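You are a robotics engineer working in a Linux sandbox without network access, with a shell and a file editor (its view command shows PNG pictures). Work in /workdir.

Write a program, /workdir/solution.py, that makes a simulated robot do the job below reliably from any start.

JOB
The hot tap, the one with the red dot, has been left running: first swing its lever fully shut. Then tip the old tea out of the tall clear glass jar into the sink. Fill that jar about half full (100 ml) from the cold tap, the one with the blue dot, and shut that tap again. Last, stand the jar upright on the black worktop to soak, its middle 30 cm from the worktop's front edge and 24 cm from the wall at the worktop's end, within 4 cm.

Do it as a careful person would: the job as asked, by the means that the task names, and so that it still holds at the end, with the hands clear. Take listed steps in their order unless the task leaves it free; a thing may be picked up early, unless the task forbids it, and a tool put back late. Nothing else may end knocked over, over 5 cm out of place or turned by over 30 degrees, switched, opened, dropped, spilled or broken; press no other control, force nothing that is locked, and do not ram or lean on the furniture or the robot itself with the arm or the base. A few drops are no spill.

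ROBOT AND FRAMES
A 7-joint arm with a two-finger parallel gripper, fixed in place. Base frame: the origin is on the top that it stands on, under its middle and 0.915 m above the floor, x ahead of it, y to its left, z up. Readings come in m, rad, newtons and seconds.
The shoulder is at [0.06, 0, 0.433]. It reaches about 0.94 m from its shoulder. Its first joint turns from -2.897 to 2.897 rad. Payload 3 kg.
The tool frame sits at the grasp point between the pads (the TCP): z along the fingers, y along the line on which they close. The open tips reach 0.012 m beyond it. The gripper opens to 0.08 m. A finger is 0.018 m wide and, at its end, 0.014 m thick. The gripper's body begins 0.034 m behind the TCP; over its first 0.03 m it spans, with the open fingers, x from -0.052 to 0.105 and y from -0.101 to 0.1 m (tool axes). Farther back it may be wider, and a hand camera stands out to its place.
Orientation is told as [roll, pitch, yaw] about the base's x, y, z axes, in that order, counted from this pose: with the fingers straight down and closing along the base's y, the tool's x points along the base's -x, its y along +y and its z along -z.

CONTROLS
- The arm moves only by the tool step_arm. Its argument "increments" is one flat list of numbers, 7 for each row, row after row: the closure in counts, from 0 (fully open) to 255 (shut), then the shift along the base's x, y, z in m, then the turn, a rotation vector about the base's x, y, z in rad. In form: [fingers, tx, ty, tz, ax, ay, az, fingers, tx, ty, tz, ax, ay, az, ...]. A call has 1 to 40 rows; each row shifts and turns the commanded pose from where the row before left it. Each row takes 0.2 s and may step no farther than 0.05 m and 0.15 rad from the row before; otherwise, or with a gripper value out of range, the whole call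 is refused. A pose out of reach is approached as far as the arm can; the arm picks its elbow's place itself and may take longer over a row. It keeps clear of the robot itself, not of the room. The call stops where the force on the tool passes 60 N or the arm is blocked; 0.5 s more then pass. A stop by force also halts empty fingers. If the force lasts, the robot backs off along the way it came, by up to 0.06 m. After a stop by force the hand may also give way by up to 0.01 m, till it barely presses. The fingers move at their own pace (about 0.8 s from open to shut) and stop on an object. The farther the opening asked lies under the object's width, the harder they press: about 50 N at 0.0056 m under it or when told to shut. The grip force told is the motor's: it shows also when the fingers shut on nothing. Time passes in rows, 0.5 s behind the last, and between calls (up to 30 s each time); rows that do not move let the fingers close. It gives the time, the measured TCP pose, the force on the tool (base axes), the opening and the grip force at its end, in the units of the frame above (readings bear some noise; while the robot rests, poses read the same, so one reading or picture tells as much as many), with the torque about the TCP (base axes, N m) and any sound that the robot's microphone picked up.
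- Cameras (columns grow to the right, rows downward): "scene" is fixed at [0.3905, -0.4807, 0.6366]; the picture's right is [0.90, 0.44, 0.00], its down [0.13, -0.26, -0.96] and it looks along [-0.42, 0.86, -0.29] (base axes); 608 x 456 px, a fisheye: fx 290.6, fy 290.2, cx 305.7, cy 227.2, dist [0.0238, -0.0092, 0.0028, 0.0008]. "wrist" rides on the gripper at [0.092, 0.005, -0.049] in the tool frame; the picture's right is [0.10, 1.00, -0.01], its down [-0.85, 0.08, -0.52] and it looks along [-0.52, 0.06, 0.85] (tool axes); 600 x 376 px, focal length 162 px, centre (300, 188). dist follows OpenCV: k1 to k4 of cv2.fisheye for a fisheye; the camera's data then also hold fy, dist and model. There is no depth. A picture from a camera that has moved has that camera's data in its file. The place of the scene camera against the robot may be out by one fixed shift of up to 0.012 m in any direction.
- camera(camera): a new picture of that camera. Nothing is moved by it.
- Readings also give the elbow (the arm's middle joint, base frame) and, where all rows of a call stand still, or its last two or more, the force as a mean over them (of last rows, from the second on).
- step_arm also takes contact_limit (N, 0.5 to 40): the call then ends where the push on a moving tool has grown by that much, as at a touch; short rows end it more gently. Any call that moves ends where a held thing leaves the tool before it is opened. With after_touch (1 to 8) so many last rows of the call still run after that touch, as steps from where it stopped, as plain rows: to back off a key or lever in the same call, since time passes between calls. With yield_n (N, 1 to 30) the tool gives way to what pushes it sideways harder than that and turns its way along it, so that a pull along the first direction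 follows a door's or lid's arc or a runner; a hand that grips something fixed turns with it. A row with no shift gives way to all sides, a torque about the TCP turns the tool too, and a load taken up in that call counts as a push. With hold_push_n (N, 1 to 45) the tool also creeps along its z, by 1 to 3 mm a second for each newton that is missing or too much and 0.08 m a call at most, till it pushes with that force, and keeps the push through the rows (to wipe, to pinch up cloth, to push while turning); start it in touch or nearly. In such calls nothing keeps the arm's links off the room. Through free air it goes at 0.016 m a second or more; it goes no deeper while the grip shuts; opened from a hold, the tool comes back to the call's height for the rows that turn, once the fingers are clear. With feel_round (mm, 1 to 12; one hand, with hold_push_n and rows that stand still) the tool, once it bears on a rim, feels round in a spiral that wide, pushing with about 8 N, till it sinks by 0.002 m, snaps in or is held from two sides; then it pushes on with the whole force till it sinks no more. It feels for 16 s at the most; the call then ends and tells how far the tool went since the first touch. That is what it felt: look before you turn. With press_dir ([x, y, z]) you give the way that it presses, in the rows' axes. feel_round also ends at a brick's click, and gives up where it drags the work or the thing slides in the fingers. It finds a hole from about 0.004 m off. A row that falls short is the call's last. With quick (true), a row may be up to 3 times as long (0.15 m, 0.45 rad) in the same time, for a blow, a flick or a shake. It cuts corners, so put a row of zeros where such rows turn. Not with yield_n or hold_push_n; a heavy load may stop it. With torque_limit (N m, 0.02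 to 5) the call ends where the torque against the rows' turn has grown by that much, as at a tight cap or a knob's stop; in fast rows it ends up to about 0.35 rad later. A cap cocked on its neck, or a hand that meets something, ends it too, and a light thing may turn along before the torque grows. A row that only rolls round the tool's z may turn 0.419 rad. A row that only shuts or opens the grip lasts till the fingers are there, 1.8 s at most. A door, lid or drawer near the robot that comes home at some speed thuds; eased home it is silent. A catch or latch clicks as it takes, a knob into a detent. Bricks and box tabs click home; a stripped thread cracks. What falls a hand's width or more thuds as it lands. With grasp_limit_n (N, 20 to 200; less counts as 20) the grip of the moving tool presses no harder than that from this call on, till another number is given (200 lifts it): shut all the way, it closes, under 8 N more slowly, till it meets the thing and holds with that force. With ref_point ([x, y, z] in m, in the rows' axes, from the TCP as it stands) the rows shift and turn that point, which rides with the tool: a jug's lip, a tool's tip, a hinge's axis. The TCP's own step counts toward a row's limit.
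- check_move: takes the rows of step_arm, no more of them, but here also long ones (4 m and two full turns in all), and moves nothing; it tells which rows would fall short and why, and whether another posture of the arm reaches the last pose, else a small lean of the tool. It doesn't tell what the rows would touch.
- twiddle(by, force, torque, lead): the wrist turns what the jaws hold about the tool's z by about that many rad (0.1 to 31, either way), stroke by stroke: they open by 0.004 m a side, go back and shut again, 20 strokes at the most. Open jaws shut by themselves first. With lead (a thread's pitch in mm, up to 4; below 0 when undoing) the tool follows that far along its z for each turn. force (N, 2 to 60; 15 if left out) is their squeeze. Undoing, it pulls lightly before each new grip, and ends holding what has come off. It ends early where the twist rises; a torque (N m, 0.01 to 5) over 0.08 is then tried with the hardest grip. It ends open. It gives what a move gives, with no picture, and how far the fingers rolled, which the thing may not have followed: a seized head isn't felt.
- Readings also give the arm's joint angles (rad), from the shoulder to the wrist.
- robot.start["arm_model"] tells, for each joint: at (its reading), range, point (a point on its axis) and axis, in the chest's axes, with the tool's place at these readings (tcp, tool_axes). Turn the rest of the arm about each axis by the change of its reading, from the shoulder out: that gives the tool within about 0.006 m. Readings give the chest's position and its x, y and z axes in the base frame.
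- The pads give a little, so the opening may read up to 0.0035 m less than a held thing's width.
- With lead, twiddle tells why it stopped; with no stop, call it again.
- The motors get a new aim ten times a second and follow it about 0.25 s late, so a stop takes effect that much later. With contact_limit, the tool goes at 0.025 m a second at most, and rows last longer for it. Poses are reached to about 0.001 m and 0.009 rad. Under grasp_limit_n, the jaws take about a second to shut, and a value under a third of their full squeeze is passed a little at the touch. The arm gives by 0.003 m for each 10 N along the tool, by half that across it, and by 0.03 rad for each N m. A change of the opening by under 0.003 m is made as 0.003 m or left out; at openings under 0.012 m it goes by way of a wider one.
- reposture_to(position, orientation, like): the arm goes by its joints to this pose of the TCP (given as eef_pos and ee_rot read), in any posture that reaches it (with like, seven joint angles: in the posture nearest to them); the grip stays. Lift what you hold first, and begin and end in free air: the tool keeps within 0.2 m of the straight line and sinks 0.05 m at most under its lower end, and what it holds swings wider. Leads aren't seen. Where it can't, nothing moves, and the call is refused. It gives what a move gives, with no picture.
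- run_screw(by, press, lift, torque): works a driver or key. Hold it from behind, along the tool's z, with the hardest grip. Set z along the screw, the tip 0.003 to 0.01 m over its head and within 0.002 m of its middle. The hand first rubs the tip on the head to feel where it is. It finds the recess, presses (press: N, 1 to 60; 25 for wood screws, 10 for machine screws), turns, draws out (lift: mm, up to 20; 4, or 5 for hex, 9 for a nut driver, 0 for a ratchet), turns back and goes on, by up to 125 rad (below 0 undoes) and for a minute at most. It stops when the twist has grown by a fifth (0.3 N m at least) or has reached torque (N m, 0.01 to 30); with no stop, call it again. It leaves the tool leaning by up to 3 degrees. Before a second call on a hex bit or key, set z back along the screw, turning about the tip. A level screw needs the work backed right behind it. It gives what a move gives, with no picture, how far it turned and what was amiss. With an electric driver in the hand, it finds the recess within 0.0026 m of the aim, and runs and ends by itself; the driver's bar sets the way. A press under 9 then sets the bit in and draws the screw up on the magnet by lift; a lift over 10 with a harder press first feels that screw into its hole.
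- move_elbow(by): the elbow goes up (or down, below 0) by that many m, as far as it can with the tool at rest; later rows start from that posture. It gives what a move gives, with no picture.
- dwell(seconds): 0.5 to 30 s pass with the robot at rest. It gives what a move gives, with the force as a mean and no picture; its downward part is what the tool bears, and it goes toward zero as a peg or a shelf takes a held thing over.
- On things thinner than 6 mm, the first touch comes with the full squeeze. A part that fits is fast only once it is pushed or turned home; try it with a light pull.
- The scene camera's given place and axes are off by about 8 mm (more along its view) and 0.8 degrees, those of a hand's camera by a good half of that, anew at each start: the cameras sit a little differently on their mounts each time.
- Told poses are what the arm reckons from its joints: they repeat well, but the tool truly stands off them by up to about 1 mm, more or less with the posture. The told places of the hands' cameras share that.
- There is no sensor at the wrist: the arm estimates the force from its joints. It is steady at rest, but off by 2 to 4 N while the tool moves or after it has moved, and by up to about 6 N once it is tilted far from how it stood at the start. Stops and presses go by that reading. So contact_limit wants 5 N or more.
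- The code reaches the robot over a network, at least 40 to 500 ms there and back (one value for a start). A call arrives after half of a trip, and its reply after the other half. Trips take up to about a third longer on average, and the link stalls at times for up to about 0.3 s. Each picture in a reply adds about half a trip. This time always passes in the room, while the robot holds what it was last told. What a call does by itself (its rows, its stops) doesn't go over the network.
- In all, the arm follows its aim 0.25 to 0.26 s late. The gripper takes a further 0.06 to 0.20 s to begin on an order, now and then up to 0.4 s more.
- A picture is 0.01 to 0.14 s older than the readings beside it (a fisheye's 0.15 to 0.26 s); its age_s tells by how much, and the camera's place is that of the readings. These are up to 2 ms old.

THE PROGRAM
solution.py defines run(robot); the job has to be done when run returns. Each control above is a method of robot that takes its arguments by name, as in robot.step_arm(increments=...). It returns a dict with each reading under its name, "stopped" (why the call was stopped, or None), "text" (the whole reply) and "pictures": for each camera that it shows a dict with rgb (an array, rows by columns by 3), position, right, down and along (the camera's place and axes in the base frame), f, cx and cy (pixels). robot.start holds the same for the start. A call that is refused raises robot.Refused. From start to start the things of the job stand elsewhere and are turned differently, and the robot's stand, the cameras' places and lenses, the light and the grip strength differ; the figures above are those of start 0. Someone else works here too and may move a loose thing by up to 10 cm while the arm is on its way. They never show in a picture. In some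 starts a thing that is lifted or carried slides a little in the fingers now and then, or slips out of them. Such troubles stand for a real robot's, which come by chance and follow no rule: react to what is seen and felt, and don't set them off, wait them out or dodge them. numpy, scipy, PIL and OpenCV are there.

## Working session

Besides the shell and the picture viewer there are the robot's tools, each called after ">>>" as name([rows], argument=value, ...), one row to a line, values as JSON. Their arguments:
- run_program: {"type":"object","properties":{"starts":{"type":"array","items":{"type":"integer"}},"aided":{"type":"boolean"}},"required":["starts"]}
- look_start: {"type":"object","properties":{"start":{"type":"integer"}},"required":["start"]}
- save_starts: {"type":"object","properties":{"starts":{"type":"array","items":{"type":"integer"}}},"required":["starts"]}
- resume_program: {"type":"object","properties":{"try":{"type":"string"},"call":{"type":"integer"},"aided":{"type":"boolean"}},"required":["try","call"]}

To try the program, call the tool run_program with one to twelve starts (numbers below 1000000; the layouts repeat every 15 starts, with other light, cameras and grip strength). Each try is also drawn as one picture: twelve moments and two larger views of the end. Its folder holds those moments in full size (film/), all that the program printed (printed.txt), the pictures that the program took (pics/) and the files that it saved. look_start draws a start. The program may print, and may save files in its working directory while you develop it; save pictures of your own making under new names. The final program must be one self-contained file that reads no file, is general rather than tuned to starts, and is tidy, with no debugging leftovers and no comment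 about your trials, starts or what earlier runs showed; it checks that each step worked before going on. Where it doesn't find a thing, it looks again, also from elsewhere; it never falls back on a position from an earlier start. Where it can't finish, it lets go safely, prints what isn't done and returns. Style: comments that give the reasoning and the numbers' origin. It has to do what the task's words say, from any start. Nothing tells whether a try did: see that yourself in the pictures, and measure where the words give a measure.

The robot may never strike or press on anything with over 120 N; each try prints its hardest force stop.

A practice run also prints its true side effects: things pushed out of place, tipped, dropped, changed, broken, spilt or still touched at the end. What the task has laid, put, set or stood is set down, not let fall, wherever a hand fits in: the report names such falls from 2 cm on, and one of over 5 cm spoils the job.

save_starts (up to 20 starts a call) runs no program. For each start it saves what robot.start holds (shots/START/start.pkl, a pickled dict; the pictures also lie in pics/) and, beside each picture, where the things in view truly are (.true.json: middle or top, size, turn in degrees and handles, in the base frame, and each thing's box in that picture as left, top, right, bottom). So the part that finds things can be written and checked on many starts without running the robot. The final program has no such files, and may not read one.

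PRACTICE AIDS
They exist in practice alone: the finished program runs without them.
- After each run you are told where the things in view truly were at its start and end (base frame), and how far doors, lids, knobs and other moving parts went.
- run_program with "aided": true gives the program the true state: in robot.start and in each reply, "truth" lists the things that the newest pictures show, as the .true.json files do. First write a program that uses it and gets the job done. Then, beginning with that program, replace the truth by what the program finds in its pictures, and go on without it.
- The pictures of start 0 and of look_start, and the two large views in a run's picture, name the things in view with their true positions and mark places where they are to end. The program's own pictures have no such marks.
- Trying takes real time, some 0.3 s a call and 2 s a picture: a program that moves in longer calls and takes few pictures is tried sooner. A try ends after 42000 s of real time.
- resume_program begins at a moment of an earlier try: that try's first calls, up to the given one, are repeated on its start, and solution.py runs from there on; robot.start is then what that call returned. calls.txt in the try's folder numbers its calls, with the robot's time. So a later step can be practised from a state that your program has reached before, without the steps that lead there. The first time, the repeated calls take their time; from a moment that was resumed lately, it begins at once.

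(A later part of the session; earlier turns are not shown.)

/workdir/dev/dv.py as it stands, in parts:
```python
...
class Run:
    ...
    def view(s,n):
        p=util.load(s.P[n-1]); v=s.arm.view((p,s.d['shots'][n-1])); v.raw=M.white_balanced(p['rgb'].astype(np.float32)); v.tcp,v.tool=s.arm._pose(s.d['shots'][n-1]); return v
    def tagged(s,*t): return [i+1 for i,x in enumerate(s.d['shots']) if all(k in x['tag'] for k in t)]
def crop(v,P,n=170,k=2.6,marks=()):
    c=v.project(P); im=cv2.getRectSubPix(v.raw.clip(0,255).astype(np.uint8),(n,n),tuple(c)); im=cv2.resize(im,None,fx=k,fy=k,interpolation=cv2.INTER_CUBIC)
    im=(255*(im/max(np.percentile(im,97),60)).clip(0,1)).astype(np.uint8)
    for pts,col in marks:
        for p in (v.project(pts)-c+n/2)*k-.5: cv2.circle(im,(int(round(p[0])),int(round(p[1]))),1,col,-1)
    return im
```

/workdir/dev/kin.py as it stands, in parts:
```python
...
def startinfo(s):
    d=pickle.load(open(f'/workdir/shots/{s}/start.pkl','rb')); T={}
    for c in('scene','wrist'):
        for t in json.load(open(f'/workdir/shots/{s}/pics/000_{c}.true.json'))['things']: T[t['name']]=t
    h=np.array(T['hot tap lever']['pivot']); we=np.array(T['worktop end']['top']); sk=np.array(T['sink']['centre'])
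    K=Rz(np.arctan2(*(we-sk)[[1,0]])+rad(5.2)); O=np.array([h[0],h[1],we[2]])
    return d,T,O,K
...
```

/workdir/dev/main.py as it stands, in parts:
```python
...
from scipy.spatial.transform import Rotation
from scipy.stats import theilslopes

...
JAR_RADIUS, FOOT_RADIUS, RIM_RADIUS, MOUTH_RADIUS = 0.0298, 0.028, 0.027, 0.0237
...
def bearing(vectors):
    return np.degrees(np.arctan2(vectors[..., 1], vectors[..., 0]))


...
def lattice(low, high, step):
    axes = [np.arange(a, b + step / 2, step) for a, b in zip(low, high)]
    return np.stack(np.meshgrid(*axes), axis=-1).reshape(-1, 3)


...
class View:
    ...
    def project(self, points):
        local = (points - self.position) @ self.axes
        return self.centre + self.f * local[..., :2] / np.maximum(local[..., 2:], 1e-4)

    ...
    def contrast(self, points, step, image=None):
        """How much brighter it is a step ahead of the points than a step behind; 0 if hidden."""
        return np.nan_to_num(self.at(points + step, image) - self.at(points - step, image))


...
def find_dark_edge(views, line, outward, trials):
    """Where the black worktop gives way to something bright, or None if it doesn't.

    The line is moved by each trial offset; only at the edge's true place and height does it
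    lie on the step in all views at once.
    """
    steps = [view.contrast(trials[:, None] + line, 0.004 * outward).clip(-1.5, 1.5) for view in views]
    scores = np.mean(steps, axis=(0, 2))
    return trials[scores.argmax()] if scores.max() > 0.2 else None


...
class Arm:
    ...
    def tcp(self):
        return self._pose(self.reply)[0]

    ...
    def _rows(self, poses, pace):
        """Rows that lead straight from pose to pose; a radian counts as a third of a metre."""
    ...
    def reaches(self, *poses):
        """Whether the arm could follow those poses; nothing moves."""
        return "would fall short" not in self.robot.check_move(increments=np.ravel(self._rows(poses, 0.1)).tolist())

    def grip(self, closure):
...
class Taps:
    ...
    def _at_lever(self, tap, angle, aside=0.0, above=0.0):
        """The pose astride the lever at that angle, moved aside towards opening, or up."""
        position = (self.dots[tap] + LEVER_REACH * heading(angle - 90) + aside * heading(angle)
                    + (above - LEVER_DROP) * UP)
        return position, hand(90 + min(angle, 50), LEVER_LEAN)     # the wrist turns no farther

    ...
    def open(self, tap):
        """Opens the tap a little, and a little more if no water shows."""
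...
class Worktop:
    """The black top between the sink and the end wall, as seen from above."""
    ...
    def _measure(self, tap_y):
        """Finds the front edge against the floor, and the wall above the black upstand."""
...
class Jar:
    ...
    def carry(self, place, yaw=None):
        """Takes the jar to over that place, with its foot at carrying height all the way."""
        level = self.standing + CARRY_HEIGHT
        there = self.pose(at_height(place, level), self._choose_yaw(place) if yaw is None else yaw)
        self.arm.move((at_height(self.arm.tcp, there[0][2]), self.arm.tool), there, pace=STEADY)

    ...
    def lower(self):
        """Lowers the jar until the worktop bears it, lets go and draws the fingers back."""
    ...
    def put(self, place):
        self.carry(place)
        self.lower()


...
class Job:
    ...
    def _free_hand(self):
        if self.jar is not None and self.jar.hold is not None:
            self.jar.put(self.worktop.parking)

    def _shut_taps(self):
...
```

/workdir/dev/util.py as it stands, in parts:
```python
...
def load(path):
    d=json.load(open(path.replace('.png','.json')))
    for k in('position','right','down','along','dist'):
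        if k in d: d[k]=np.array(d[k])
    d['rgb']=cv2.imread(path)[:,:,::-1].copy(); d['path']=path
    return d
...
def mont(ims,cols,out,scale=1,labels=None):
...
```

```bash
cd /workdir/dev; python ev.py 015 | cut -c4-150; cat > g1.py <<'E'
from dv import *
import os,kin,re
np.set_printoptions(precision=1,suppress=True)
for d in sorted(glob.glob('/workdir/runs/01[01245]_*')):
    r=Run(os.path.basename(d))
    if r.d['goal'] is None: continue
    s=int(d.split('start')[1]); _,T,O,K=kin.startinfo(s%15)
    e=K.T@(r.d['counter']@r.d['goal']-O)-[.475,-.161,0]
    w=[l for l in r.log if 'find_dark_edge' in l][-1]; w=np.array(w.split('[')[1].split(']')[0].split(),float)
    print(s,'%.0f %.0f %.0f h%.0f'%(*(1000*e),1000*(w[2]-O[2])),end=' | ')
E
python g1.py; grep -v "step\|mouth\|reaches\|weigh\|grip\|yaw" ../runs/015_start164/dev.txt | sed -n 12,70p | cut -c1-40 | tr '\n' ';'
```

```text
_start152 ml 101 level 47.5/47.5 mm flow 5.9 miss 0.12 lev 40 2 qj 0.48 qr 0.67 F 8 moved 0 slid 0 tea 0 t 236.6   OK about 101 ml.
_start153 ml 103 level 51.0/49.5 mm flow 6.9 miss 0.09 lev 40 0 qj 0.75 qr 0.48 F 5 moved 0 slid 0 tea 0 t 287.5   OK about 103 ml.
_start154 ml 102 level 49.0/46.0 mm flow 6.5 miss 0.10 lev 40 -1 qj 0.59 qr 0.62 F 9 moved 0 slid 0 tea 0 t 298.0   OK about 102 ml.
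_start156 ml 105 level 51.5/48.5 mm flow 5.1 miss 0.10 lev 39 -1 qj 0.80 qr 0.66 F 12 moved 0 slid 0 tea 0 t 235.7   OK about 105 ml.
_start157 ml 101 level 49.5/48.0 mm flow 6.4 miss 0.18 lev 40 -1 qj 0.70 qr 0.66 F 8 moved 0 slid 0 tea 0 t 273.8   OK about 101 ml.
_start158 ml 96 level 44.5/42.5 mm flow 8.1 miss 0.10 lev 40 0 qj 0.20 qr 0.66 F 9 moved 1 slid 0 tea 0 t 231.4   OK about 96 ml.
_start162 ml 100 level 46.0/45.5 mm flow 5.4 miss 0.08 lev 40 -1 qj 0.72 qr 0.72 F 10 moved 0 slid 0 tea 0 t 221.1   OK about 100 ml.
_start164 ml 98 level 48.5/47.0 mm flow 6.4 miss 0.16 lev 40 0 qj 0.13 qr 0.20 F 6 moved 1 slid 1 0.0 tea 0 t 355.1   OK about 98 ml.
_start167 ml 93 level 45.0/43.5 mm flow 7.1 miss 0.16 lev 40 -1 qj 0.64 qr 0.70 F 5 moved 0 slid 0 tea 0 t 236.0   OK about 93 ml.
_start171 ml 103 level 49.5/50.0 mm flow 6.7 miss 0.09 lev 40 -1 qj 0.88 qr 0.62 F 8 moved 0 slid 0 tea 0 t 259.1   OK about 103 ml.
_start173 ml 100 level 48.5/49.0 mm flow 7.7 miss 0.10 lev 39 0 qj 0.90 qr 0.64 F 8 moved 0 slid 0 tea 0 t 240.8   OK about 100 ml.
_start177 ml 102 level 47.0/46.0 mm flow 7.9 miss 0.06 lev 40 0 qj 0.70 qr 0.69 F 7 moved 0 slid 0 tea 0 t 214.0   OK about 102 ml.
1 -3 5 -4 h70 | 100 -1 4 -6 h66 | 103 3 4 -2 h66 | 104 3 6 -5 h65 | 105 -3 4 -7 h67 | 107 0 6 -4 h64 | 109 -3 3 -7 h71 | 113 1 5 -4 h62 | 114 2 4 -5 h65 | 26 3 3 -2 h66 | 120 -4 5 -9 h71 | 121 5 6 -2 h62 | 122 3 7 -6 h60 | 123 -3 2 -8 h70 | 124 -1 5 -5 h69 | 125 -3 3 -6 h72 | 126 2 5 -11 h65 | 127 3 4 -8 h66 | 128 -1 6 -6 h66 | 129 3 5 -7 h65 | 131 2 5 -8 h62 | 132 1 7 -3 h67 | 140 -4 4 -10 h68 | 141 -3 8 -9 h69 | 142 2 6 -6 h66 | 143 -2 5 -6 h68 | 144 1 4 -7 h63 | 145 1 4 -6 h66 | 146 2 3 -4 h62 | 148 3 7 -6 h62 | 149 2 6 -9 h65 | 150 -1 5 -9 h65 | 151 3 8 -8 h60 | 131 -1 5 -6 h66 | 147 -1 5 -7 h67 |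 152 2 6 -6 h60 | 153 -0 5 -6 h64 | 154 5 6 -5 h61 | 156 1 6 -9 h63 | 157 -32 4 -6 h86 | 158 -0 4 -6 h66 | 162 2 4 -11 h63 | 164 2 7 -3 h65 | 167 0 5 -4 h66 | 171 -1 5 -9 h69 | 173 0 5 -2 h68 | 177 2 4 -7 h65 | 45.2 find_dark_edge -> [1.0389 0.     0.;45.2 > search;51.6 find_clutter -> (220, 3);51.6 > take;66.5 _close_in -> True;69.9 is_firm -> True;69.9 _lift -> True;74.8 is_firm -> True;79.9 is_firm -> True;96.8 holds_tea -> False;96.8 > put [ 0.7429 -0.1137 -0.018 ];101.1 > lower;106.5 water_in -> None;110.0 > search;110.0 > open 1;126.9 water_runs -> True;126.9 > take;141.4 _close_in -> True;144.8 is_firm -> True;144.8 _lift -> True;150.4 is_firm -> False;150.4 > put [ 0.7429 -0.1137 -0.018 ];155.6 > lower;155.6 jar_swing -> 0.0;164.2 > search;164.2 > take;169.8 _close_in -> False;171.0 > search;189.5 _close_in -> True;192.7 is_firm -> True;192.7 _lift -> True;194.7 is_firm -> True;199.8 is_firm -> True;201.4 is_firm -> True;219.4 > put [ 0.7429 -0.1137 -0.018 ];223.8 > lower;229.4 water_in -> 111.07572065664759;233.0 > search;233.0 > take;246.4 _close_in -> True;249.9 is_firm -> True;249.9 _lift -> True;254.9 is_firm -> True;271.8 holds_tea -> False;273.4 is_firm -> True;289.9 > put [ 0.7429 -0.1137 -0.018 ];294.4 > lower;300.3 water_in -> 98.4795049120793;303.8 > search;303.8 > shut 1;321.6 water_runs -> False;321.6 > take;336.2 _close_in -> True;339.6 is_firm -> True;339.6 _lift -> True;339.6 > put [ 0.7989  0.0463 -0.018 ];342.6 > lower;348.4 water_in -> 100.76972595654627;351.9 > search;
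```

```bash
cd /workdir/dev && cat > g2.py <<'E'
from dv import *
import os,kin
np.set_printoptions(precision=2,suppress=True,linewidth=200)
ims=[]
for name in ('015_start157','012_start142'):
    r=Run(name); w=[l for l in r.log if 'find_dark_edge' in l][-1]; w=np.array(w.split('[')[1].split(']')[0].split(),float)
    line=(r.d['dots'][1][1]+np.linspace(-.28,.05,26))[:,None]*M.BACK
    for n in r.tagged('tour')[:3]:
        v=r.view(n); im=v.raw.clip(0,255).astype(np.uint8).copy()
        C=[(w,(255,0,0))]+([(w+[.032,0,-.021],(0,255,0))] if '157' in name else [])
        for p,c in C:
            for q in v.project(p+line): cv2.circle(im,tuple(np.round(q).astype(int)),1,c,-1)
            print(name[-3:],n,'%.2f'%v.contrast(p+line,.004*M.ALONG).clip(-1.5,1.5).mean(),v.position-p*[1,0,1])
        ims.append(im[:260,60:540])
util.mont(ims,3,'b.png',1)
E
python g2.py; grep -n -B3 -A3 "mouth rim.* q 0.[0-4]" ../runs/015_start1{64,53}/dev.txt -h | sed 's/ q \[[^]]*\]//' | cut -c1-150
```

```text
157 9 0.41 [-0.22  0.03  0.26]
157 9 0.31 [-0.25  0.03  0.28]
157 10 0.28 [-0.42 -0.05  0.26]
157 10 0.22 [-0.45 -0.05  0.28]
157 11 0.27 [-0.42 -0.23  0.26]
157 11 0.24 [-0.45 -0.23  0.28]
142 9 0.62 [-0.25  0.02  0.28]
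142 10 0.36 [-0.45 -0.06  0.28]
142 11 0.29 [-0.46 -0.24  0.28]
127-159.1   step 17 {'contact_limit': 6} [ 0.7528 -0.1113  0.1073] F [-0.9, -1.0, -0.2] gap 0.0552 33.7 STOP stopped in row 13: the force on the tool 
128-160.9   step 5  [ 0.7523 -0.1107  0.1073] F [-0.4, -1.2, -0.4] gap 0.0799 0.0  
129-160.9 grip -> 0.0799
130:160.9 mouth rim_match [ 0.7434 -0.1058  0.0957] q 0.20 hand [-12.5  -7.9  -4.4] pic 33 cpu 0.0
131-163.0   step 6  [ 0.705  -0.1281  0.1217] F [-1.2, -2.0, -2.3] gap 0.0799 0.1  
132-164.2   step 3  [ 0.7043 -0.1283  0.2111] F [0.0, -0.1, -0.5] gap 0.0799 0.1  
133-164.2 > search
--
62-94.8 is_firm -> True
63-104.0   step 37  [0.4983 0.0074 0.0611] F [-0.6, -1.6, -1.4] gap 0.0584 52.9  
64-113.1   step 25  [0.4981 0.0076 0.0609] F [-0.8, -1.0, -0.3] gap 0.0584 52.4  
65:113.1 mouth rim_match [0.4994 0.009  0.0986] q 0.48 hand [37.5  0.7 -4.6] pic 19 cpu 0.0
66-113.1 holds_tea -> False
67-113.1 > put [ 0.7741 -0.0923 -0.02  ]
68-113.1 reaches -> True
--
123-199.1 weigh -> (199.1, 3.06)
124-201.2   step 3  [0.5054 0.0554 0.0114] F [-1.0, -0.7, -2.1] gap 0.0589 57.6  
125-203.0   step 4  [0.4992 0.0098 0.0592] F [-0.7, -2.4, -1.3] gap 0.0589 57.1  
126:203.0 mouth rim_match [0.5    0.0091 0.0994] q 0.49 hand [39.5  1.1 -7.3] pic 31 cpu 0.0
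127-203.0 > put [ 0.7741 -0.0923 -0.02  ]
128-203.0 reaches -> True
129-203.0 _choose_yaw -> 23.20296481444572
```

View /workdir/dev/b.png

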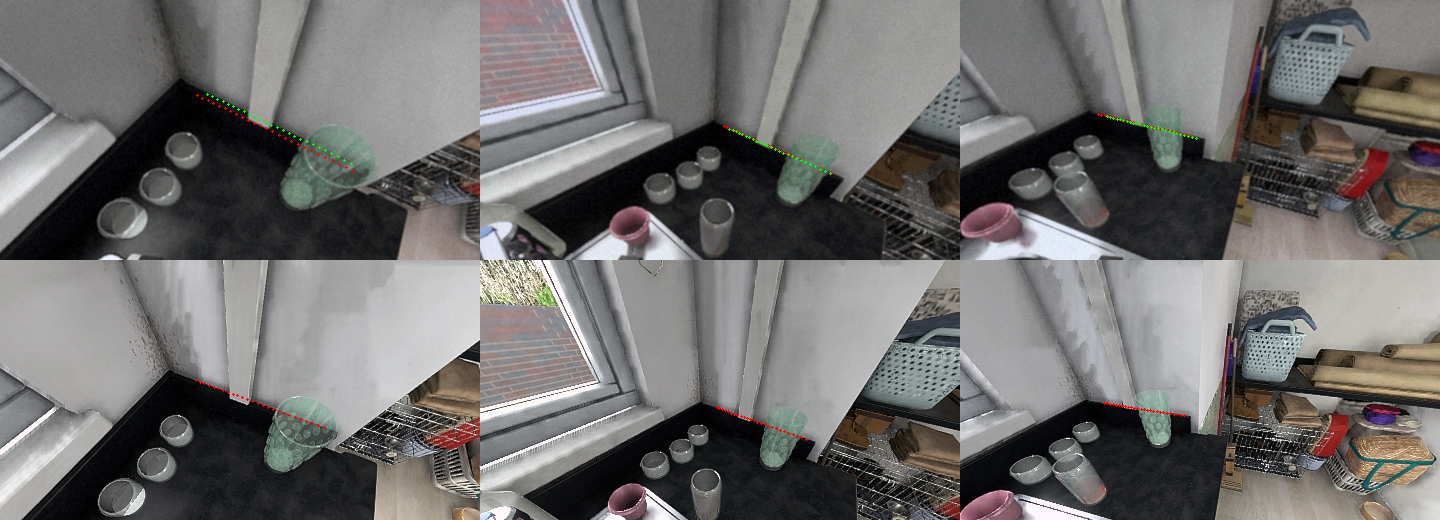

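```bash
cd /workdir/dev && sed -n 112,136p ../runs/015_start164/dev.txt | sed 's/ q \[[^]]*\]//' | cut -c1-130
```

```text
144.8   step 4  [ 0.7433 -0.1144  0.0916] F [1.7, 0.1, -4.3] gap 0.0585 34.3  
144.8 mouth rim_match [ 0.7438 -0.1137  0.1299] q 0.78 hand [37.8 -0.5 -6.2] pic 30 cpu 0.0
144.8 is_firm -> True
144.8 _lift -> True
149.4   step 16  [ 0.4687 -0.0102  0.0926] F [2.4, 1.3, 0.0] gap 0.0552 33.9  
150.4   step 2  [ 0.4679 -0.0105  0.0631] F [0.3, -0.3, -1.3] gap 0.0552 33.9  
150.4 mouth rim_match [ 0.463  -0.0175  0.06  ] q 0.52 hand [-4.5 -1.  -7.8] pic 31 cpu 0.0
150.4 is_firm -> False
150.4 > put [ 0.7429 -0.1137 -0.018 ]
150.4 reaches -> True
150.4 _choose_yaw -> 21.301911978373095
155.6   step 20  [ 0.7521 -0.1109  0.1341] F [0.5, -0.8, -3.3] gap 0.0552 33.8  
155.6 > lower
155.6 mouth rim_match [ 0.7437 -0.1123  0.1312] q 0.65 hand [-4.3 -1.8 -7.8] pic 32 cpu 0.0
155.6 jar_swing -> 0.0
159.1   step 17 {'contact_limit': 6} [ 0.7528 -0.1113  0.1073] F [-0.9, -1.0, -0.2] gap 0.0552 33.7 STOP stopped in row 13: the fo
160.9   step 5  [ 0.7523 -0.1107  0.1073] F [-0.4, -1.2, -0.4] gap 0.0799 0.0  
160.9 grip -> 0.0799
160.9 mouth rim_match [ 0.7434 -0.1058  0.0957] q 0.20 hand [-12.5  -7.9  -4.4] pic 33 cpu 0.0
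163.0   step 6  [ 0.705  -0.1281  0.1217] F [-1.2, -2.0, -2.3] gap 0.0799 0.1  
164.2   step 3  [ 0.7043 -0.1283  0.2111] F [0.0, -0.1, -0.5] gap 0.0799 0.1  
164.2 > search
164.2 mouth jar_match [ 0.7575 -0.1263  0.0999] q 0.89 hand [-100.7   17.2   69. ] pic 34 cpu 0.2
164.2 > take
164.2 reaches -> True
```

```bash
cd /workdir/dev && cat > g3.py <<'E'
from dv import *
import os,kin,json
np.set_printoptions(precision=4,suppress=True,linewidth=200)
for name in ('015_start157','012_start142','011_start127'):
    r=Run(name); _,T,O,K=kin.startinfo(7)
    print(name,'seat',r.d['seat'],'yaw err %.2f'%(M.bearing(r.d['counter'][:,0])-M.bearing(K[:,0])),'dot',K.T@(r.d['counter']@r.d['dots'][0]-O))
    for n in [7,8]+r.tagged('tour')[:3]:
        j=json.load(open(r.P[n-1][:-4]+'.json')); v=r.view(n)
        print('  ',n,j.get('age_s'),j.get('f'),'cam in tool',(v.position-v.tcp)@v.tool,v.axes[:,2]@v.tool)
E
python g3.py; grep -A4 "water_runs" ../runs/015_start157/dev.txt | head -5 | cut -c1-170
```

```text
015_start157 seat [ 0.0018 -0.003   0.0052  0.0039  0.0018  0.0029] yaw err -0.15 dot [ 0.0007 -0.0004  0.1624]
   7 0.018 169.2 cam in tool [ 0.089  -0.0034 -0.038 ] [-0.5704 -0.0013  0.8215]
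   8 0.018 169.2 cam in tool [ 0.0885 -0.0034 -0.0379] [-0.569   0.0004  0.8223]
   9 0.042 169.2 cam in tool [ 0.0885 -0.0035 -0.038 ] [-0.5702  0.0016  0.8215]
   10 0.033 169.2 cam in tool [ 0.0884 -0.0033 -0.0383] [-0.571   0.0006  0.8209]
   11 0.025 169.2 cam in tool [ 0.0885 -0.0035 -0.0383] [-0.5697  0.0007  0.8219]
012_start142 seat [ 0.0057  0.0007  0.0054  0.0009  0.0059 -0.0008] yaw err -0.55 dot [0.0002 0.0003 0.1598]
   7 0.039 153.0 cam in tool [ 0.0865  0.0104 -0.0438] [-0.4909  0.027   0.8708]
   8 0.043 153.0 cam in tool [ 0.0872  0.0112 -0.0439] [-0.4946  0.0287  0.8687]
   9 0.047 153.0 cam in tool [ 0.0867  0.0106 -0.0437] [-0.4909  0.03    0.8707]
   10 0.039 153.0 cam in tool [ 0.0873  0.0095 -0.0435] [-0.492   0.0279  0.8701]
   11 0.044 153.0 cam in tool [ 0.087   0.0102 -0.0434] [-0.4921  0.0287  0.8702]
011_start127 seat [ 0.003   0.0008  0.0082 -0.0005  0.0012 -0.0011] yaw err -0.35 dot [ 0.0009 -0.0006  0.1608]
   7 0.037 141.1 cam in tool [ 0.0848  0.0062 -0.0379] [-0.5488  0.0399  0.835 ]
   8 0.025 141.1 cam in tool [ 0.0847  0.006  -0.0373] [-0.549   0.0419  0.8347]
   9 0.047 141.1 cam in tool [ 0.0846  0.0056 -0.0381] [-0.5481  0.0423  0.8355]
   10 0.027 141.1 cam in tool [ 0.0847  0.0059 -0.0377] [-0.5488  0.0428  0.8347]
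   11 0.047 141.1 cam in tool [ 0.0845  0.0053 -0.0374] [-0.5478  0.0427  0.8356]
46.1 water_runs -> False
51.3   step 18  [0.8212 0.0225 0.2411] F [-0.7, 0.5, 0.8] gap 0.08 0.2 q [-0.106, 0.737, 0.08, 1.607, 1.916, 0.318, 0.922]  
54.3   step 7  [ 0.6521 -0.039   0.2408] F [0.0, 0.6, 1.2] gap 0.08 0.1 q [-0.405, 0.445, 0.04, 2.279, 2.121, 1.103, 0.353]  
57.4   step 7  [ 0.6523 -0.2291  0.2413] F [-1.1, 0.2, 2.1] gap 0.08 0.1 q [-0.553, 0.513, -0.084, 2.157, 2.196, 1.084, 0.415]  
57.4 find_dark_edge -> [ 0.     -0.2507 -0.016 ]
```

```bash
cd /workdir/dev && cat > g4.py <<'E'
from dv import *
import os,kin,re
np.set_printoptions(precision=1,suppress=True,linewidth=200)
A=[];ims=[];lab=[]
for d in sorted(glob.glob('/workdir/runs/01[01245]_*')):
    r=Run(os.path.basename(d))
    if r.d['goal'] is None: continue
    s=int(d.split('start')[1]); _,T,O,K=kin.startinfo(s%15)
    w=r.d['counter'].T@(O+K@[.714,-.115,.065])*[1,0,1]
    line=(r.d['dots'][1][1]+np.linspace(-.28,.05,26))[:,None]*M.BACK
    X=np.arange(-.03,.03,.001); e=[]
    for n in r.tagged('tour')[:3]:
        v=r.view(n); sc=v.contrast((w+X[:,None]*M.ALONG)[:,None]+line,.004*M.ALONG).clip(-1.5,1.5).mean(1); e.append(1000*X[sc.argmax()])
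        if s in(157,142,127,120) and len(e)==1:
            print(s,np.round(sc[10:50:2],2).tolist()); ims.append(crop(v,w+line[16],150,2.4,[(w+line,(0,255,0))])); lab.append(str(s))
    A.append(e)
    if s==157: print(e)
A=np.array(A); print(np.sort(A,0).T)
util.mont(ims,4,'b.png',1,lab)
E
python g4.py
```

```text
120 [0.05999999865889549, 0.17000000178813934, 0.30000001192092896, 0.3499999940395355, 0.36000001430511475, 0.23999999463558197, 0.09000000357627869, 0.009999999776482582, 0.03999999910593033, 0.20999999344348907, 0.44999998807907104, 0.6399999856948853, 0.6800000071525574, 0.5600000023841858, 0.3499999940395355, 0.18000000715255737, 0.10999999940395355, 0.10000000149011612, 0.10999999940395355, 0.10999999940395355]
127 [0.07000000029802322, 0.11999999731779099, 0.2199999988079071, 0.33000001311302185, 0.3700000047683716, 0.3100000023841858, 0.20000000298023224, 0.07999999821186066, 0.03999999910593033, 0.10000000149011612, 0.25999999046325684, 0.4399999976158142, 0.550000011920929, 0.550000011920929, 0.4399999976158142, 0.2800000011920929, 0.17000000178813934, 0.11999999731779099, 0.10000000149011612, 0.10000000149011612]
142 [0.03999999910593033, 0.10000000149011612, 0.20999999344348907, 0.28999999165534973, 0.3100000023841858, 0.27000001072883606, 0.15000000596046448, 0.03999999910593033, 0.0, 0.09000000357627869, 0.25999999046325684, 0.47999998927116394, 0.6100000143051147, 0.5699999928474426, 0.4300000071525574, 0.25, 0.12999999523162842, 0.10000000149011612, 0.10000000149011612, 0.10999999940395355]
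157 [0.07999999821186066, 0.15000000596046448, 0.25999999046325684, 0.3700000047683716, 0.4000000059604645, 0.3199999928474426, 0.17000000178813934, 0.03999999910593033, -0.019999999552965164, 0.05999999865889549, 0.2199999988079071, 0.3799999952316284, 0.4699999988079071, 0.4399999976158142, 0.3100000023841858, 0.18000000715255737, 0.10999999940395355, 0.09000000357627869, 0.10000000149011612, 0.10999999940395355]
[np.float64(4.000000000000031), np.float64(-11.999999999999982), np.float64(2.0000000000000293)]
[[ -1.   0.   0.   0.   0.   0.   1.   1.   1.   1.   1.   1.   1.   1.   1.   1.   1.   1.   2.   2.   2.   2.   2.   2.   2.   3.   3.   3.   3.   3.   3.   3.   3.   3.   3.   3.   3.   4.   4.
    4.   4.   4.   5.   5.   5.   5.   5.]
 [-12.  -8.  -4.  -3.  -2.  -2.  -1.  -1.  -1.  -1.  -1.   0.   0.   0.   0.   0.   1.   1.   1.   2.   2.   2.   2.   3.   3.   3.   3.   3.   3.   3.   4.   4.   4.   5.   5.   5.   5.   5.   6.
    6.   6.   6.   6.   6.   7.   9.  10.]
 [-14. -14. -10.  -9.  -8.  -7.  -6.  -5.  -5.  -4.  -4.  -4.  -4.  -4.  -4.  -3.  -3.  -2.  -2.  -2.  -2.  -1.  -1.  -1.  -1.   0.   0.   0.   1.   1.   1.   1.   2.   2.   2.   2.   3.   3.   3.
    4.   5.   5.   5.   6.   6.   6.   7.]]
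```

View /workdir/dev/b.png

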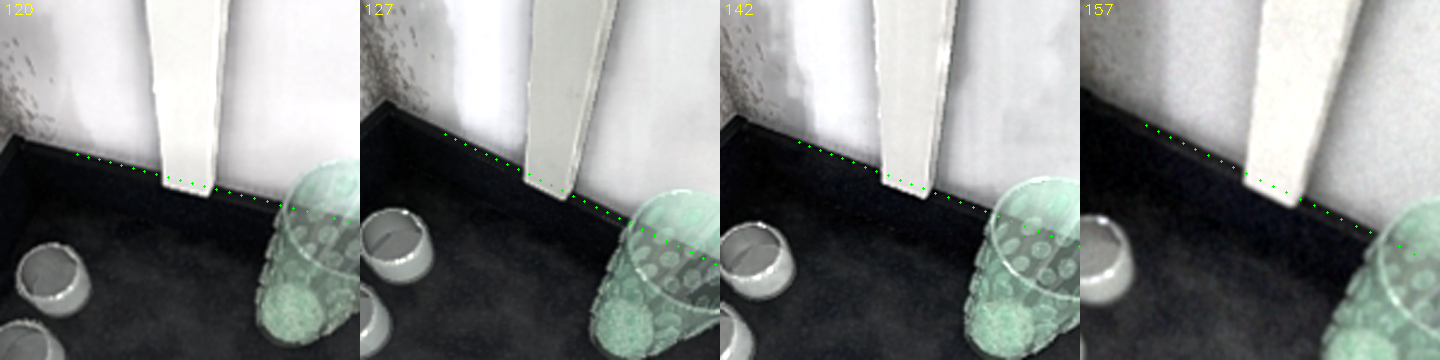

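```bash
cd /workdir/dev; cat > g5.py <<'E'
from dv import *
import os,kin,re
np.set_printoptions(precision=2,suppress=True,linewidth=200)
V={'mean4':(.004,lambda c:c.clip(-1.5,1.5).mean(-1)),'med4':(.004,lambda c:np.median(c,-1)),'med6':(.006,lambda c:np.median(c,-1)),'mean7':(.007,lambda c:c.clip(-1.5,1.5).mean(-1)),
 'iq5':(.005,lambda c:np.sort(c,-1)[...,6:-6].mean(-1)),'iq4':(.004,lambda c:np.sort(c,-1)[...,6:-6].mean(-1))}
R={k:[] for k in V}
for d in sorted(glob.glob('/workdir/runs/01[01245]_*')):
    r=Run(os.path.basename(d))
    if r.d['goal'] is None: continue
    s=int(d.split('start')[1]); _,T,O,K=kin.startinfo(s%15)
    w=r.d['counter'].T@(O+K@[.714,-.115,.065]); f=r.d['counter'].T@(O+K@[.5,-.461,0]); x,y,_=r.d['dots'][1]; b=x+.17
    vs=[r.view(n) for n in r.tagged('tour')[:3]]
    J=[((y+np.linspace(-.28,.05,26))[:,None]*M.BACK,M.ALONG,M.lattice((b+.15,0,.01),(b+.7,0,.12),.002),w,0),((b+np.linspace(.03,.28,26))[:,None]*M.ALONG,-M.BACK,M.lattice((0,y-.7,-.04),(0,y-.25,.03),.002),f,1)]
    for k,(st,fn) in V.items():
        o=[]
        for line,out,Tr,t,a in J:
            sc=np.mean([fn(v.contrast(Tr[:,None]+line,st*out)) for v in vs],0); e=Tr-t
            o+=[1000*e[sc.argmax(),a],1000*e[sc.argmax(),2],sc.max(),sc[abs(e[:,a])>.02].max()/sc[abs(e[:,a])<.02].max()]
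        R[k].append(o)
for k in V: A=np.array(R[k]); print(k,'\n ',A.min(0),'\n ',np.median(A,0),'\n ',A.max(0))
E
python g5.py
```

```text
mean4 
  [-30.9   -5.     0.32   0.81   1.99 -11.     0.43   0.38] 
  [ 1.61  1.    0.4   0.87  4.98 -6.    0.69  0.46] 
  [ 5.78 21.    0.51  1.01  7.82 -2.    0.91  0.6 ]
med4 
  [-58.21 -16.     0.38   0.7    2.36 -28.     0.27   0.18] 
  [ 3.42  0.    0.47  0.84  4.85 -6.    0.63  0.47] 
  [17.66 40.    0.7   1.09  7.93  2.    1.19  0.74]
med6 
  [-45.76 -16.     0.51   0.74   1.08 -28.     0.3    0.22] 
  [ 3.91 -1.    0.62  0.89  4.82 -8.    0.67  0.51] 
  [19.1  30.    0.85  1.07  8.85  6.    1.21  0.78]
mean7 
  [-36.9  -13.     0.45   0.85  -0.01 -14.     0.47   0.41] 
  [ 5.37 -2.    0.56  0.91  5.72 -7.    0.71  0.56] 
  [13.45 25.    0.66  1.    8.82  5.    0.9   0.65]
iq5 
  [ -4.21 -11.     0.37   0.74   1.17 -13.     0.37   0.27] 
  [ 3.48  0.    0.46  0.81  4.68 -7.    0.7   0.51] 
  [10.1   6.    0.6   0.91  7.82  0.    1.02  0.64]
iq4 
  [ -4.12 -11.     0.31   0.7    1.99 -13.     0.35   0.25] 
  [ 2.87  0.    0.4   0.77  5.08 -6.    0.67  0.45] 
  [ 9.45  7.    0.54  0.91  7.82 -2.    1.01  0.62]
```

```bash
cd /workdir/dev && python - <<'E'
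s=open('g5.py').read()
a=s.index("V={"); b=s.index("R={")
s=s[:a]+'''iq=lambda c:np.sort(c,-1)[...,6:-6].mean(-1)
lin=lambda v:np.exp(v.tone-np.nanmean(v.tone))
V={'lin iq4':(.004,iq,lin),'lin iq3':(.003,iq,lin),'sqrt iq4':(.004,iq,lambda v:2*lin(v)**.5),'lin mean4':(.004,lambda c:c.clip(-1,1).mean(-1),lin)}
'''+s[b:]
s=s.replace("(st,fn) in","(st,fn,im) in").replace("st*out))","st*out,im(v)))")
open('g6.py','w').write(s)
E
python g6.py
```

```text
lin iq4 
  [ -4.12  -4.     0.19   0.62   1.17 -11.     0.23   0.35] 
  [ 0.4   3.    0.28  0.7   4.51 -6.    0.51  0.48] 
  [7.78 7.   0.42 0.77 7.82 0.   0.87 0.67]
lin iq3 
  [ -5.77  -3.     0.15   0.64   1.17 -11.     0.2    0.32] 
  [-0.52  4.    0.23  0.72  4.34 -6.    0.46  0.42] 
  [ 5.78  9.    0.35  0.81  7.82 -2.    0.82  0.64]
sqrt iq4 
  [ -4.12  -9.     0.25   0.65   1.17 -11.     0.28   0.3 ] 
  [ 1.51  2.    0.33  0.73  4.82 -6.    0.57  0.47] 
  [ 8.4   8.    0.47  0.82  7.82 -1.    0.92  0.65]
lin mean4 
  [ -4.1   -3.     0.19   0.74   1.17 -13.     0.29   0.42] 
  [-0.23  3.    0.27  0.81  4.51 -6.    0.5   0.51] 
  [7.78 8.   0.39 0.91 7.82 0.   0.68 0.66]
```

```bash
cd /workdir/dev && cat > p2.py <<'E'
s=open('main.py').read()
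def rep(a,b):
    global s
    assert s.count(a)==1,(s.count(a),a)
    s=s.replace(a,b)
rep("import theilslopes","import theilslopes, trim_mean")
rep('''    lie on the step in all views at once.
    """
    steps = [view.contrast(trials[:, None] + line, 0.004 * outward).clip(-1.5, 1.5) for view in views]
    scores = np.mean(steps, axis=(0, 2))
    return trials[scores.argmax()] if scores.max() > 0.2 else None
''','''    lie on the step in all views at once. On a linear scale the sheen along a black corner counts
    for little, and the trimmed mean leaves out bright things that meet only part of the line.
    The step has to be a tenth of the pictures' mean brightness.
    """
    steps = [view.contrast(trials[:, None] + line, 0.004 * outward, np.exp(view.tone - np.nanmean(view.tone)))
             for view in views]
    scores = trim_mean(steps, 0.25, axis=2).mean(axis=0)
    return trials[scores.argmax()] if scores.max() > 0.1 else None
''')
rep('''            self.jar.put(self.worktop.parking)
''','''            if self.arm.tcp[0] < self.worktop.begin + JAR_RADIUS:    # still over the sink
                self.jar.carry(self.worktop.parking)
            self.jar.lower()
''')
open('main.py','w').write(s)
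E
python p2.py; cat > g7.py <<'E'
from dv import *
import os,kin,time
np.set_printoptions(precision=1,suppress=True)
A=[]
for d in sorted(glob.glob('/workdir/runs/01[01245]_*')):
    r=Run(os.path.basename(d))
    if r.d['goal'] is None: continue
    s=int(d.split('start')[1]); _,T,O,K=kin.startinfo(s%15)
    w=M.Worktop.__new__(M.Worktop); w.views=[r.view(n) for n in r.tagged('tour')[:3]]; w.begin=r.d['dots'][1][0]+.17
    t=time.process_time(); assert w._measure(r.d['dots'][1][1]); t=time.process_time()-t
    A.append([*(1000*(K.T@(r.d['counter']@[w.wall-.24,w.front+.3,w.top]-O)-[.475,-.161,0])),t])
print(len(A),np.min(A,0),np.max(A,0)); print(np.bincount([],minlength=2))
E
python g7.py; awk 'length>115{print FILENAME": "FNR": "length}' main.py; python -m pyflakes main.py 2>&1 | head; grep -n -i "start\b\|trial\b\|earlier\|tried\|debug\| run " main.py; python - <<'E'
import ast,re
s=open('/workdir/dev/main.py').read(); t=ast.parse(s)
names={n.name for n in ast.walk(t) if isinstance(n,(ast.FunctionDef,ast.ClassDef))}|{n.id for n in ast.walk(t) if isinstance(n,ast.Name) and isinstance(n.ctx,ast.Store)}|{n.attr for n in ast.walk(t) if isinstance(n,ast.Attribute) and isinstance(n.ctx,ast.Store)}
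print('used once:',[n for n in names if len(re.findall(r'\b'+n+r'\b',s))<2])
E
for s in 012_start146 015_start158 015_start164; do grep -B12 -A4 "_close_in -> False" ../runs/$s/dev.txt | grep mouth | cut -c1-62; echo; done
```

```text
47 [ -5.2   1.3 -11.    0.2] [6.7 7.7 0.  0.3]
[0 0]
main.py: 476: 116
main.py: 595: 118
python3.13: No module named pyflakes
198:    The line is moved by each trial offset; only at the edge's true place and height does it
408:        self.reply = robot.start
556:    def inspect(self, dots, earlier_shots=()):
561:        arm, shots = self.arm, list(earlier_shots)
592:    def _sweep(self, tap, start, end):
594:        aside = np.sign(end - start) * STRADDLE_PLAY
595:        return [self._at_lever(tap, angle, aside) for angle in np.linspace(start, end, int(abs(end - start) / 3) + 2)]
used once: ['run']
128.4 mouth jar_match [ 0.7809 -0.0786  0.0997] q 0.88 hand [-
132.5 mouth jar_match [ 0.7766 -0.0829  0.1097] q 0.09 hand [-
134.2 mouth jar_match [ 0.7823 -0.1512  0.1062] q 0.68 hand [-

119.2 mouth jar_match [ 0.8627 -0.0973  0.098 ] q 0.86 hand [-
123.0 mouth jar_match [ 0.8585 -0.1133  0.1064] q 0.90 hand [-
126.0 mouth jar_match [ 0.849  -0.1319  0.0983] q 0.20 hand [2
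127.7 mouth jar_match [ 0.8624 -0.156   0.0994] q 0.86 hand [-

160.9 mouth rim_match [ 0.7434 -0.1058  0.0957] q 0.20 hand [-
164.2 mouth jar_match [ 0.7575 -0.1263  0.0999] q 0.89 hand [-
165.9 mouth jar_match [ 0.7582 -0.1251  0.0984] q 0.88 hand [-
169.8 mouth jar_match [ 0.7455 -0.1215  0.0915] q 0.13 hand [-
171.0 mouth jar_match [ 0.7516 -0.0338  0.098 ] q 0.60 hand [-
```

```bash
cd /workdir/dev && cat > p3.py <<'E'
s=open('main.py').read()
def rep(a,b):
    global s
    assert s.count(a)==1,(s.count(a),a)
    s=s.replace(a,b)
rep('''        return "would fall short" not in self.robot.check_move(increments=np.ravel(self._rows(poses, 0.1)).tolist())
''','''        verdict = self.robot.check_move(increments=np.ravel(self._rows(poses, 0.1)).tolist())
        return "would fall short" not in verdict
''')
rep('''        return [self._at_lever(tap, angle, aside) for angle in np.linspace(start, end, int(abs(end - start) / 3) + 2)]
''','''        angles = np.linspace(start, end, int(abs(end - start) / 3) + 2)    # chords of 3 mm
        return [self._at_lever(tap, angle, aside) for angle in angles]
''')
open('main.py','w').write(s)
E
python p3.py && python -c "import main" && cp main.py ../solution.py; python - <<'E'
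import sys; sys.path.insert(0,'/workdir/dev')
import kin,numpy as np
for s in range(15):
    _,T,O,K=kin.startinfo(s); print(s,np.round((O+K@[.475,-.161,0])[:2],3),end='; ')
E
```

```text
0 [0.779 0.161]; 1 [0.484 0.618]; 2 [0.591 0.569]; 3 [0.494 0.67 ]; 4 [0.505 0.686]; 5 [0.802 0.143]; 6 [0.763 0.098]; 7 [ 0.847 -0.022]; 8 [0.918 0.005]; 9 [ 0.841 -0.032]; 10 [0.567 0.592]; 11 [0.458 0.701]; 12 [0.772 0.002]; 13 [0.463 0.667]; 14 [0.793 0.088]; 
```

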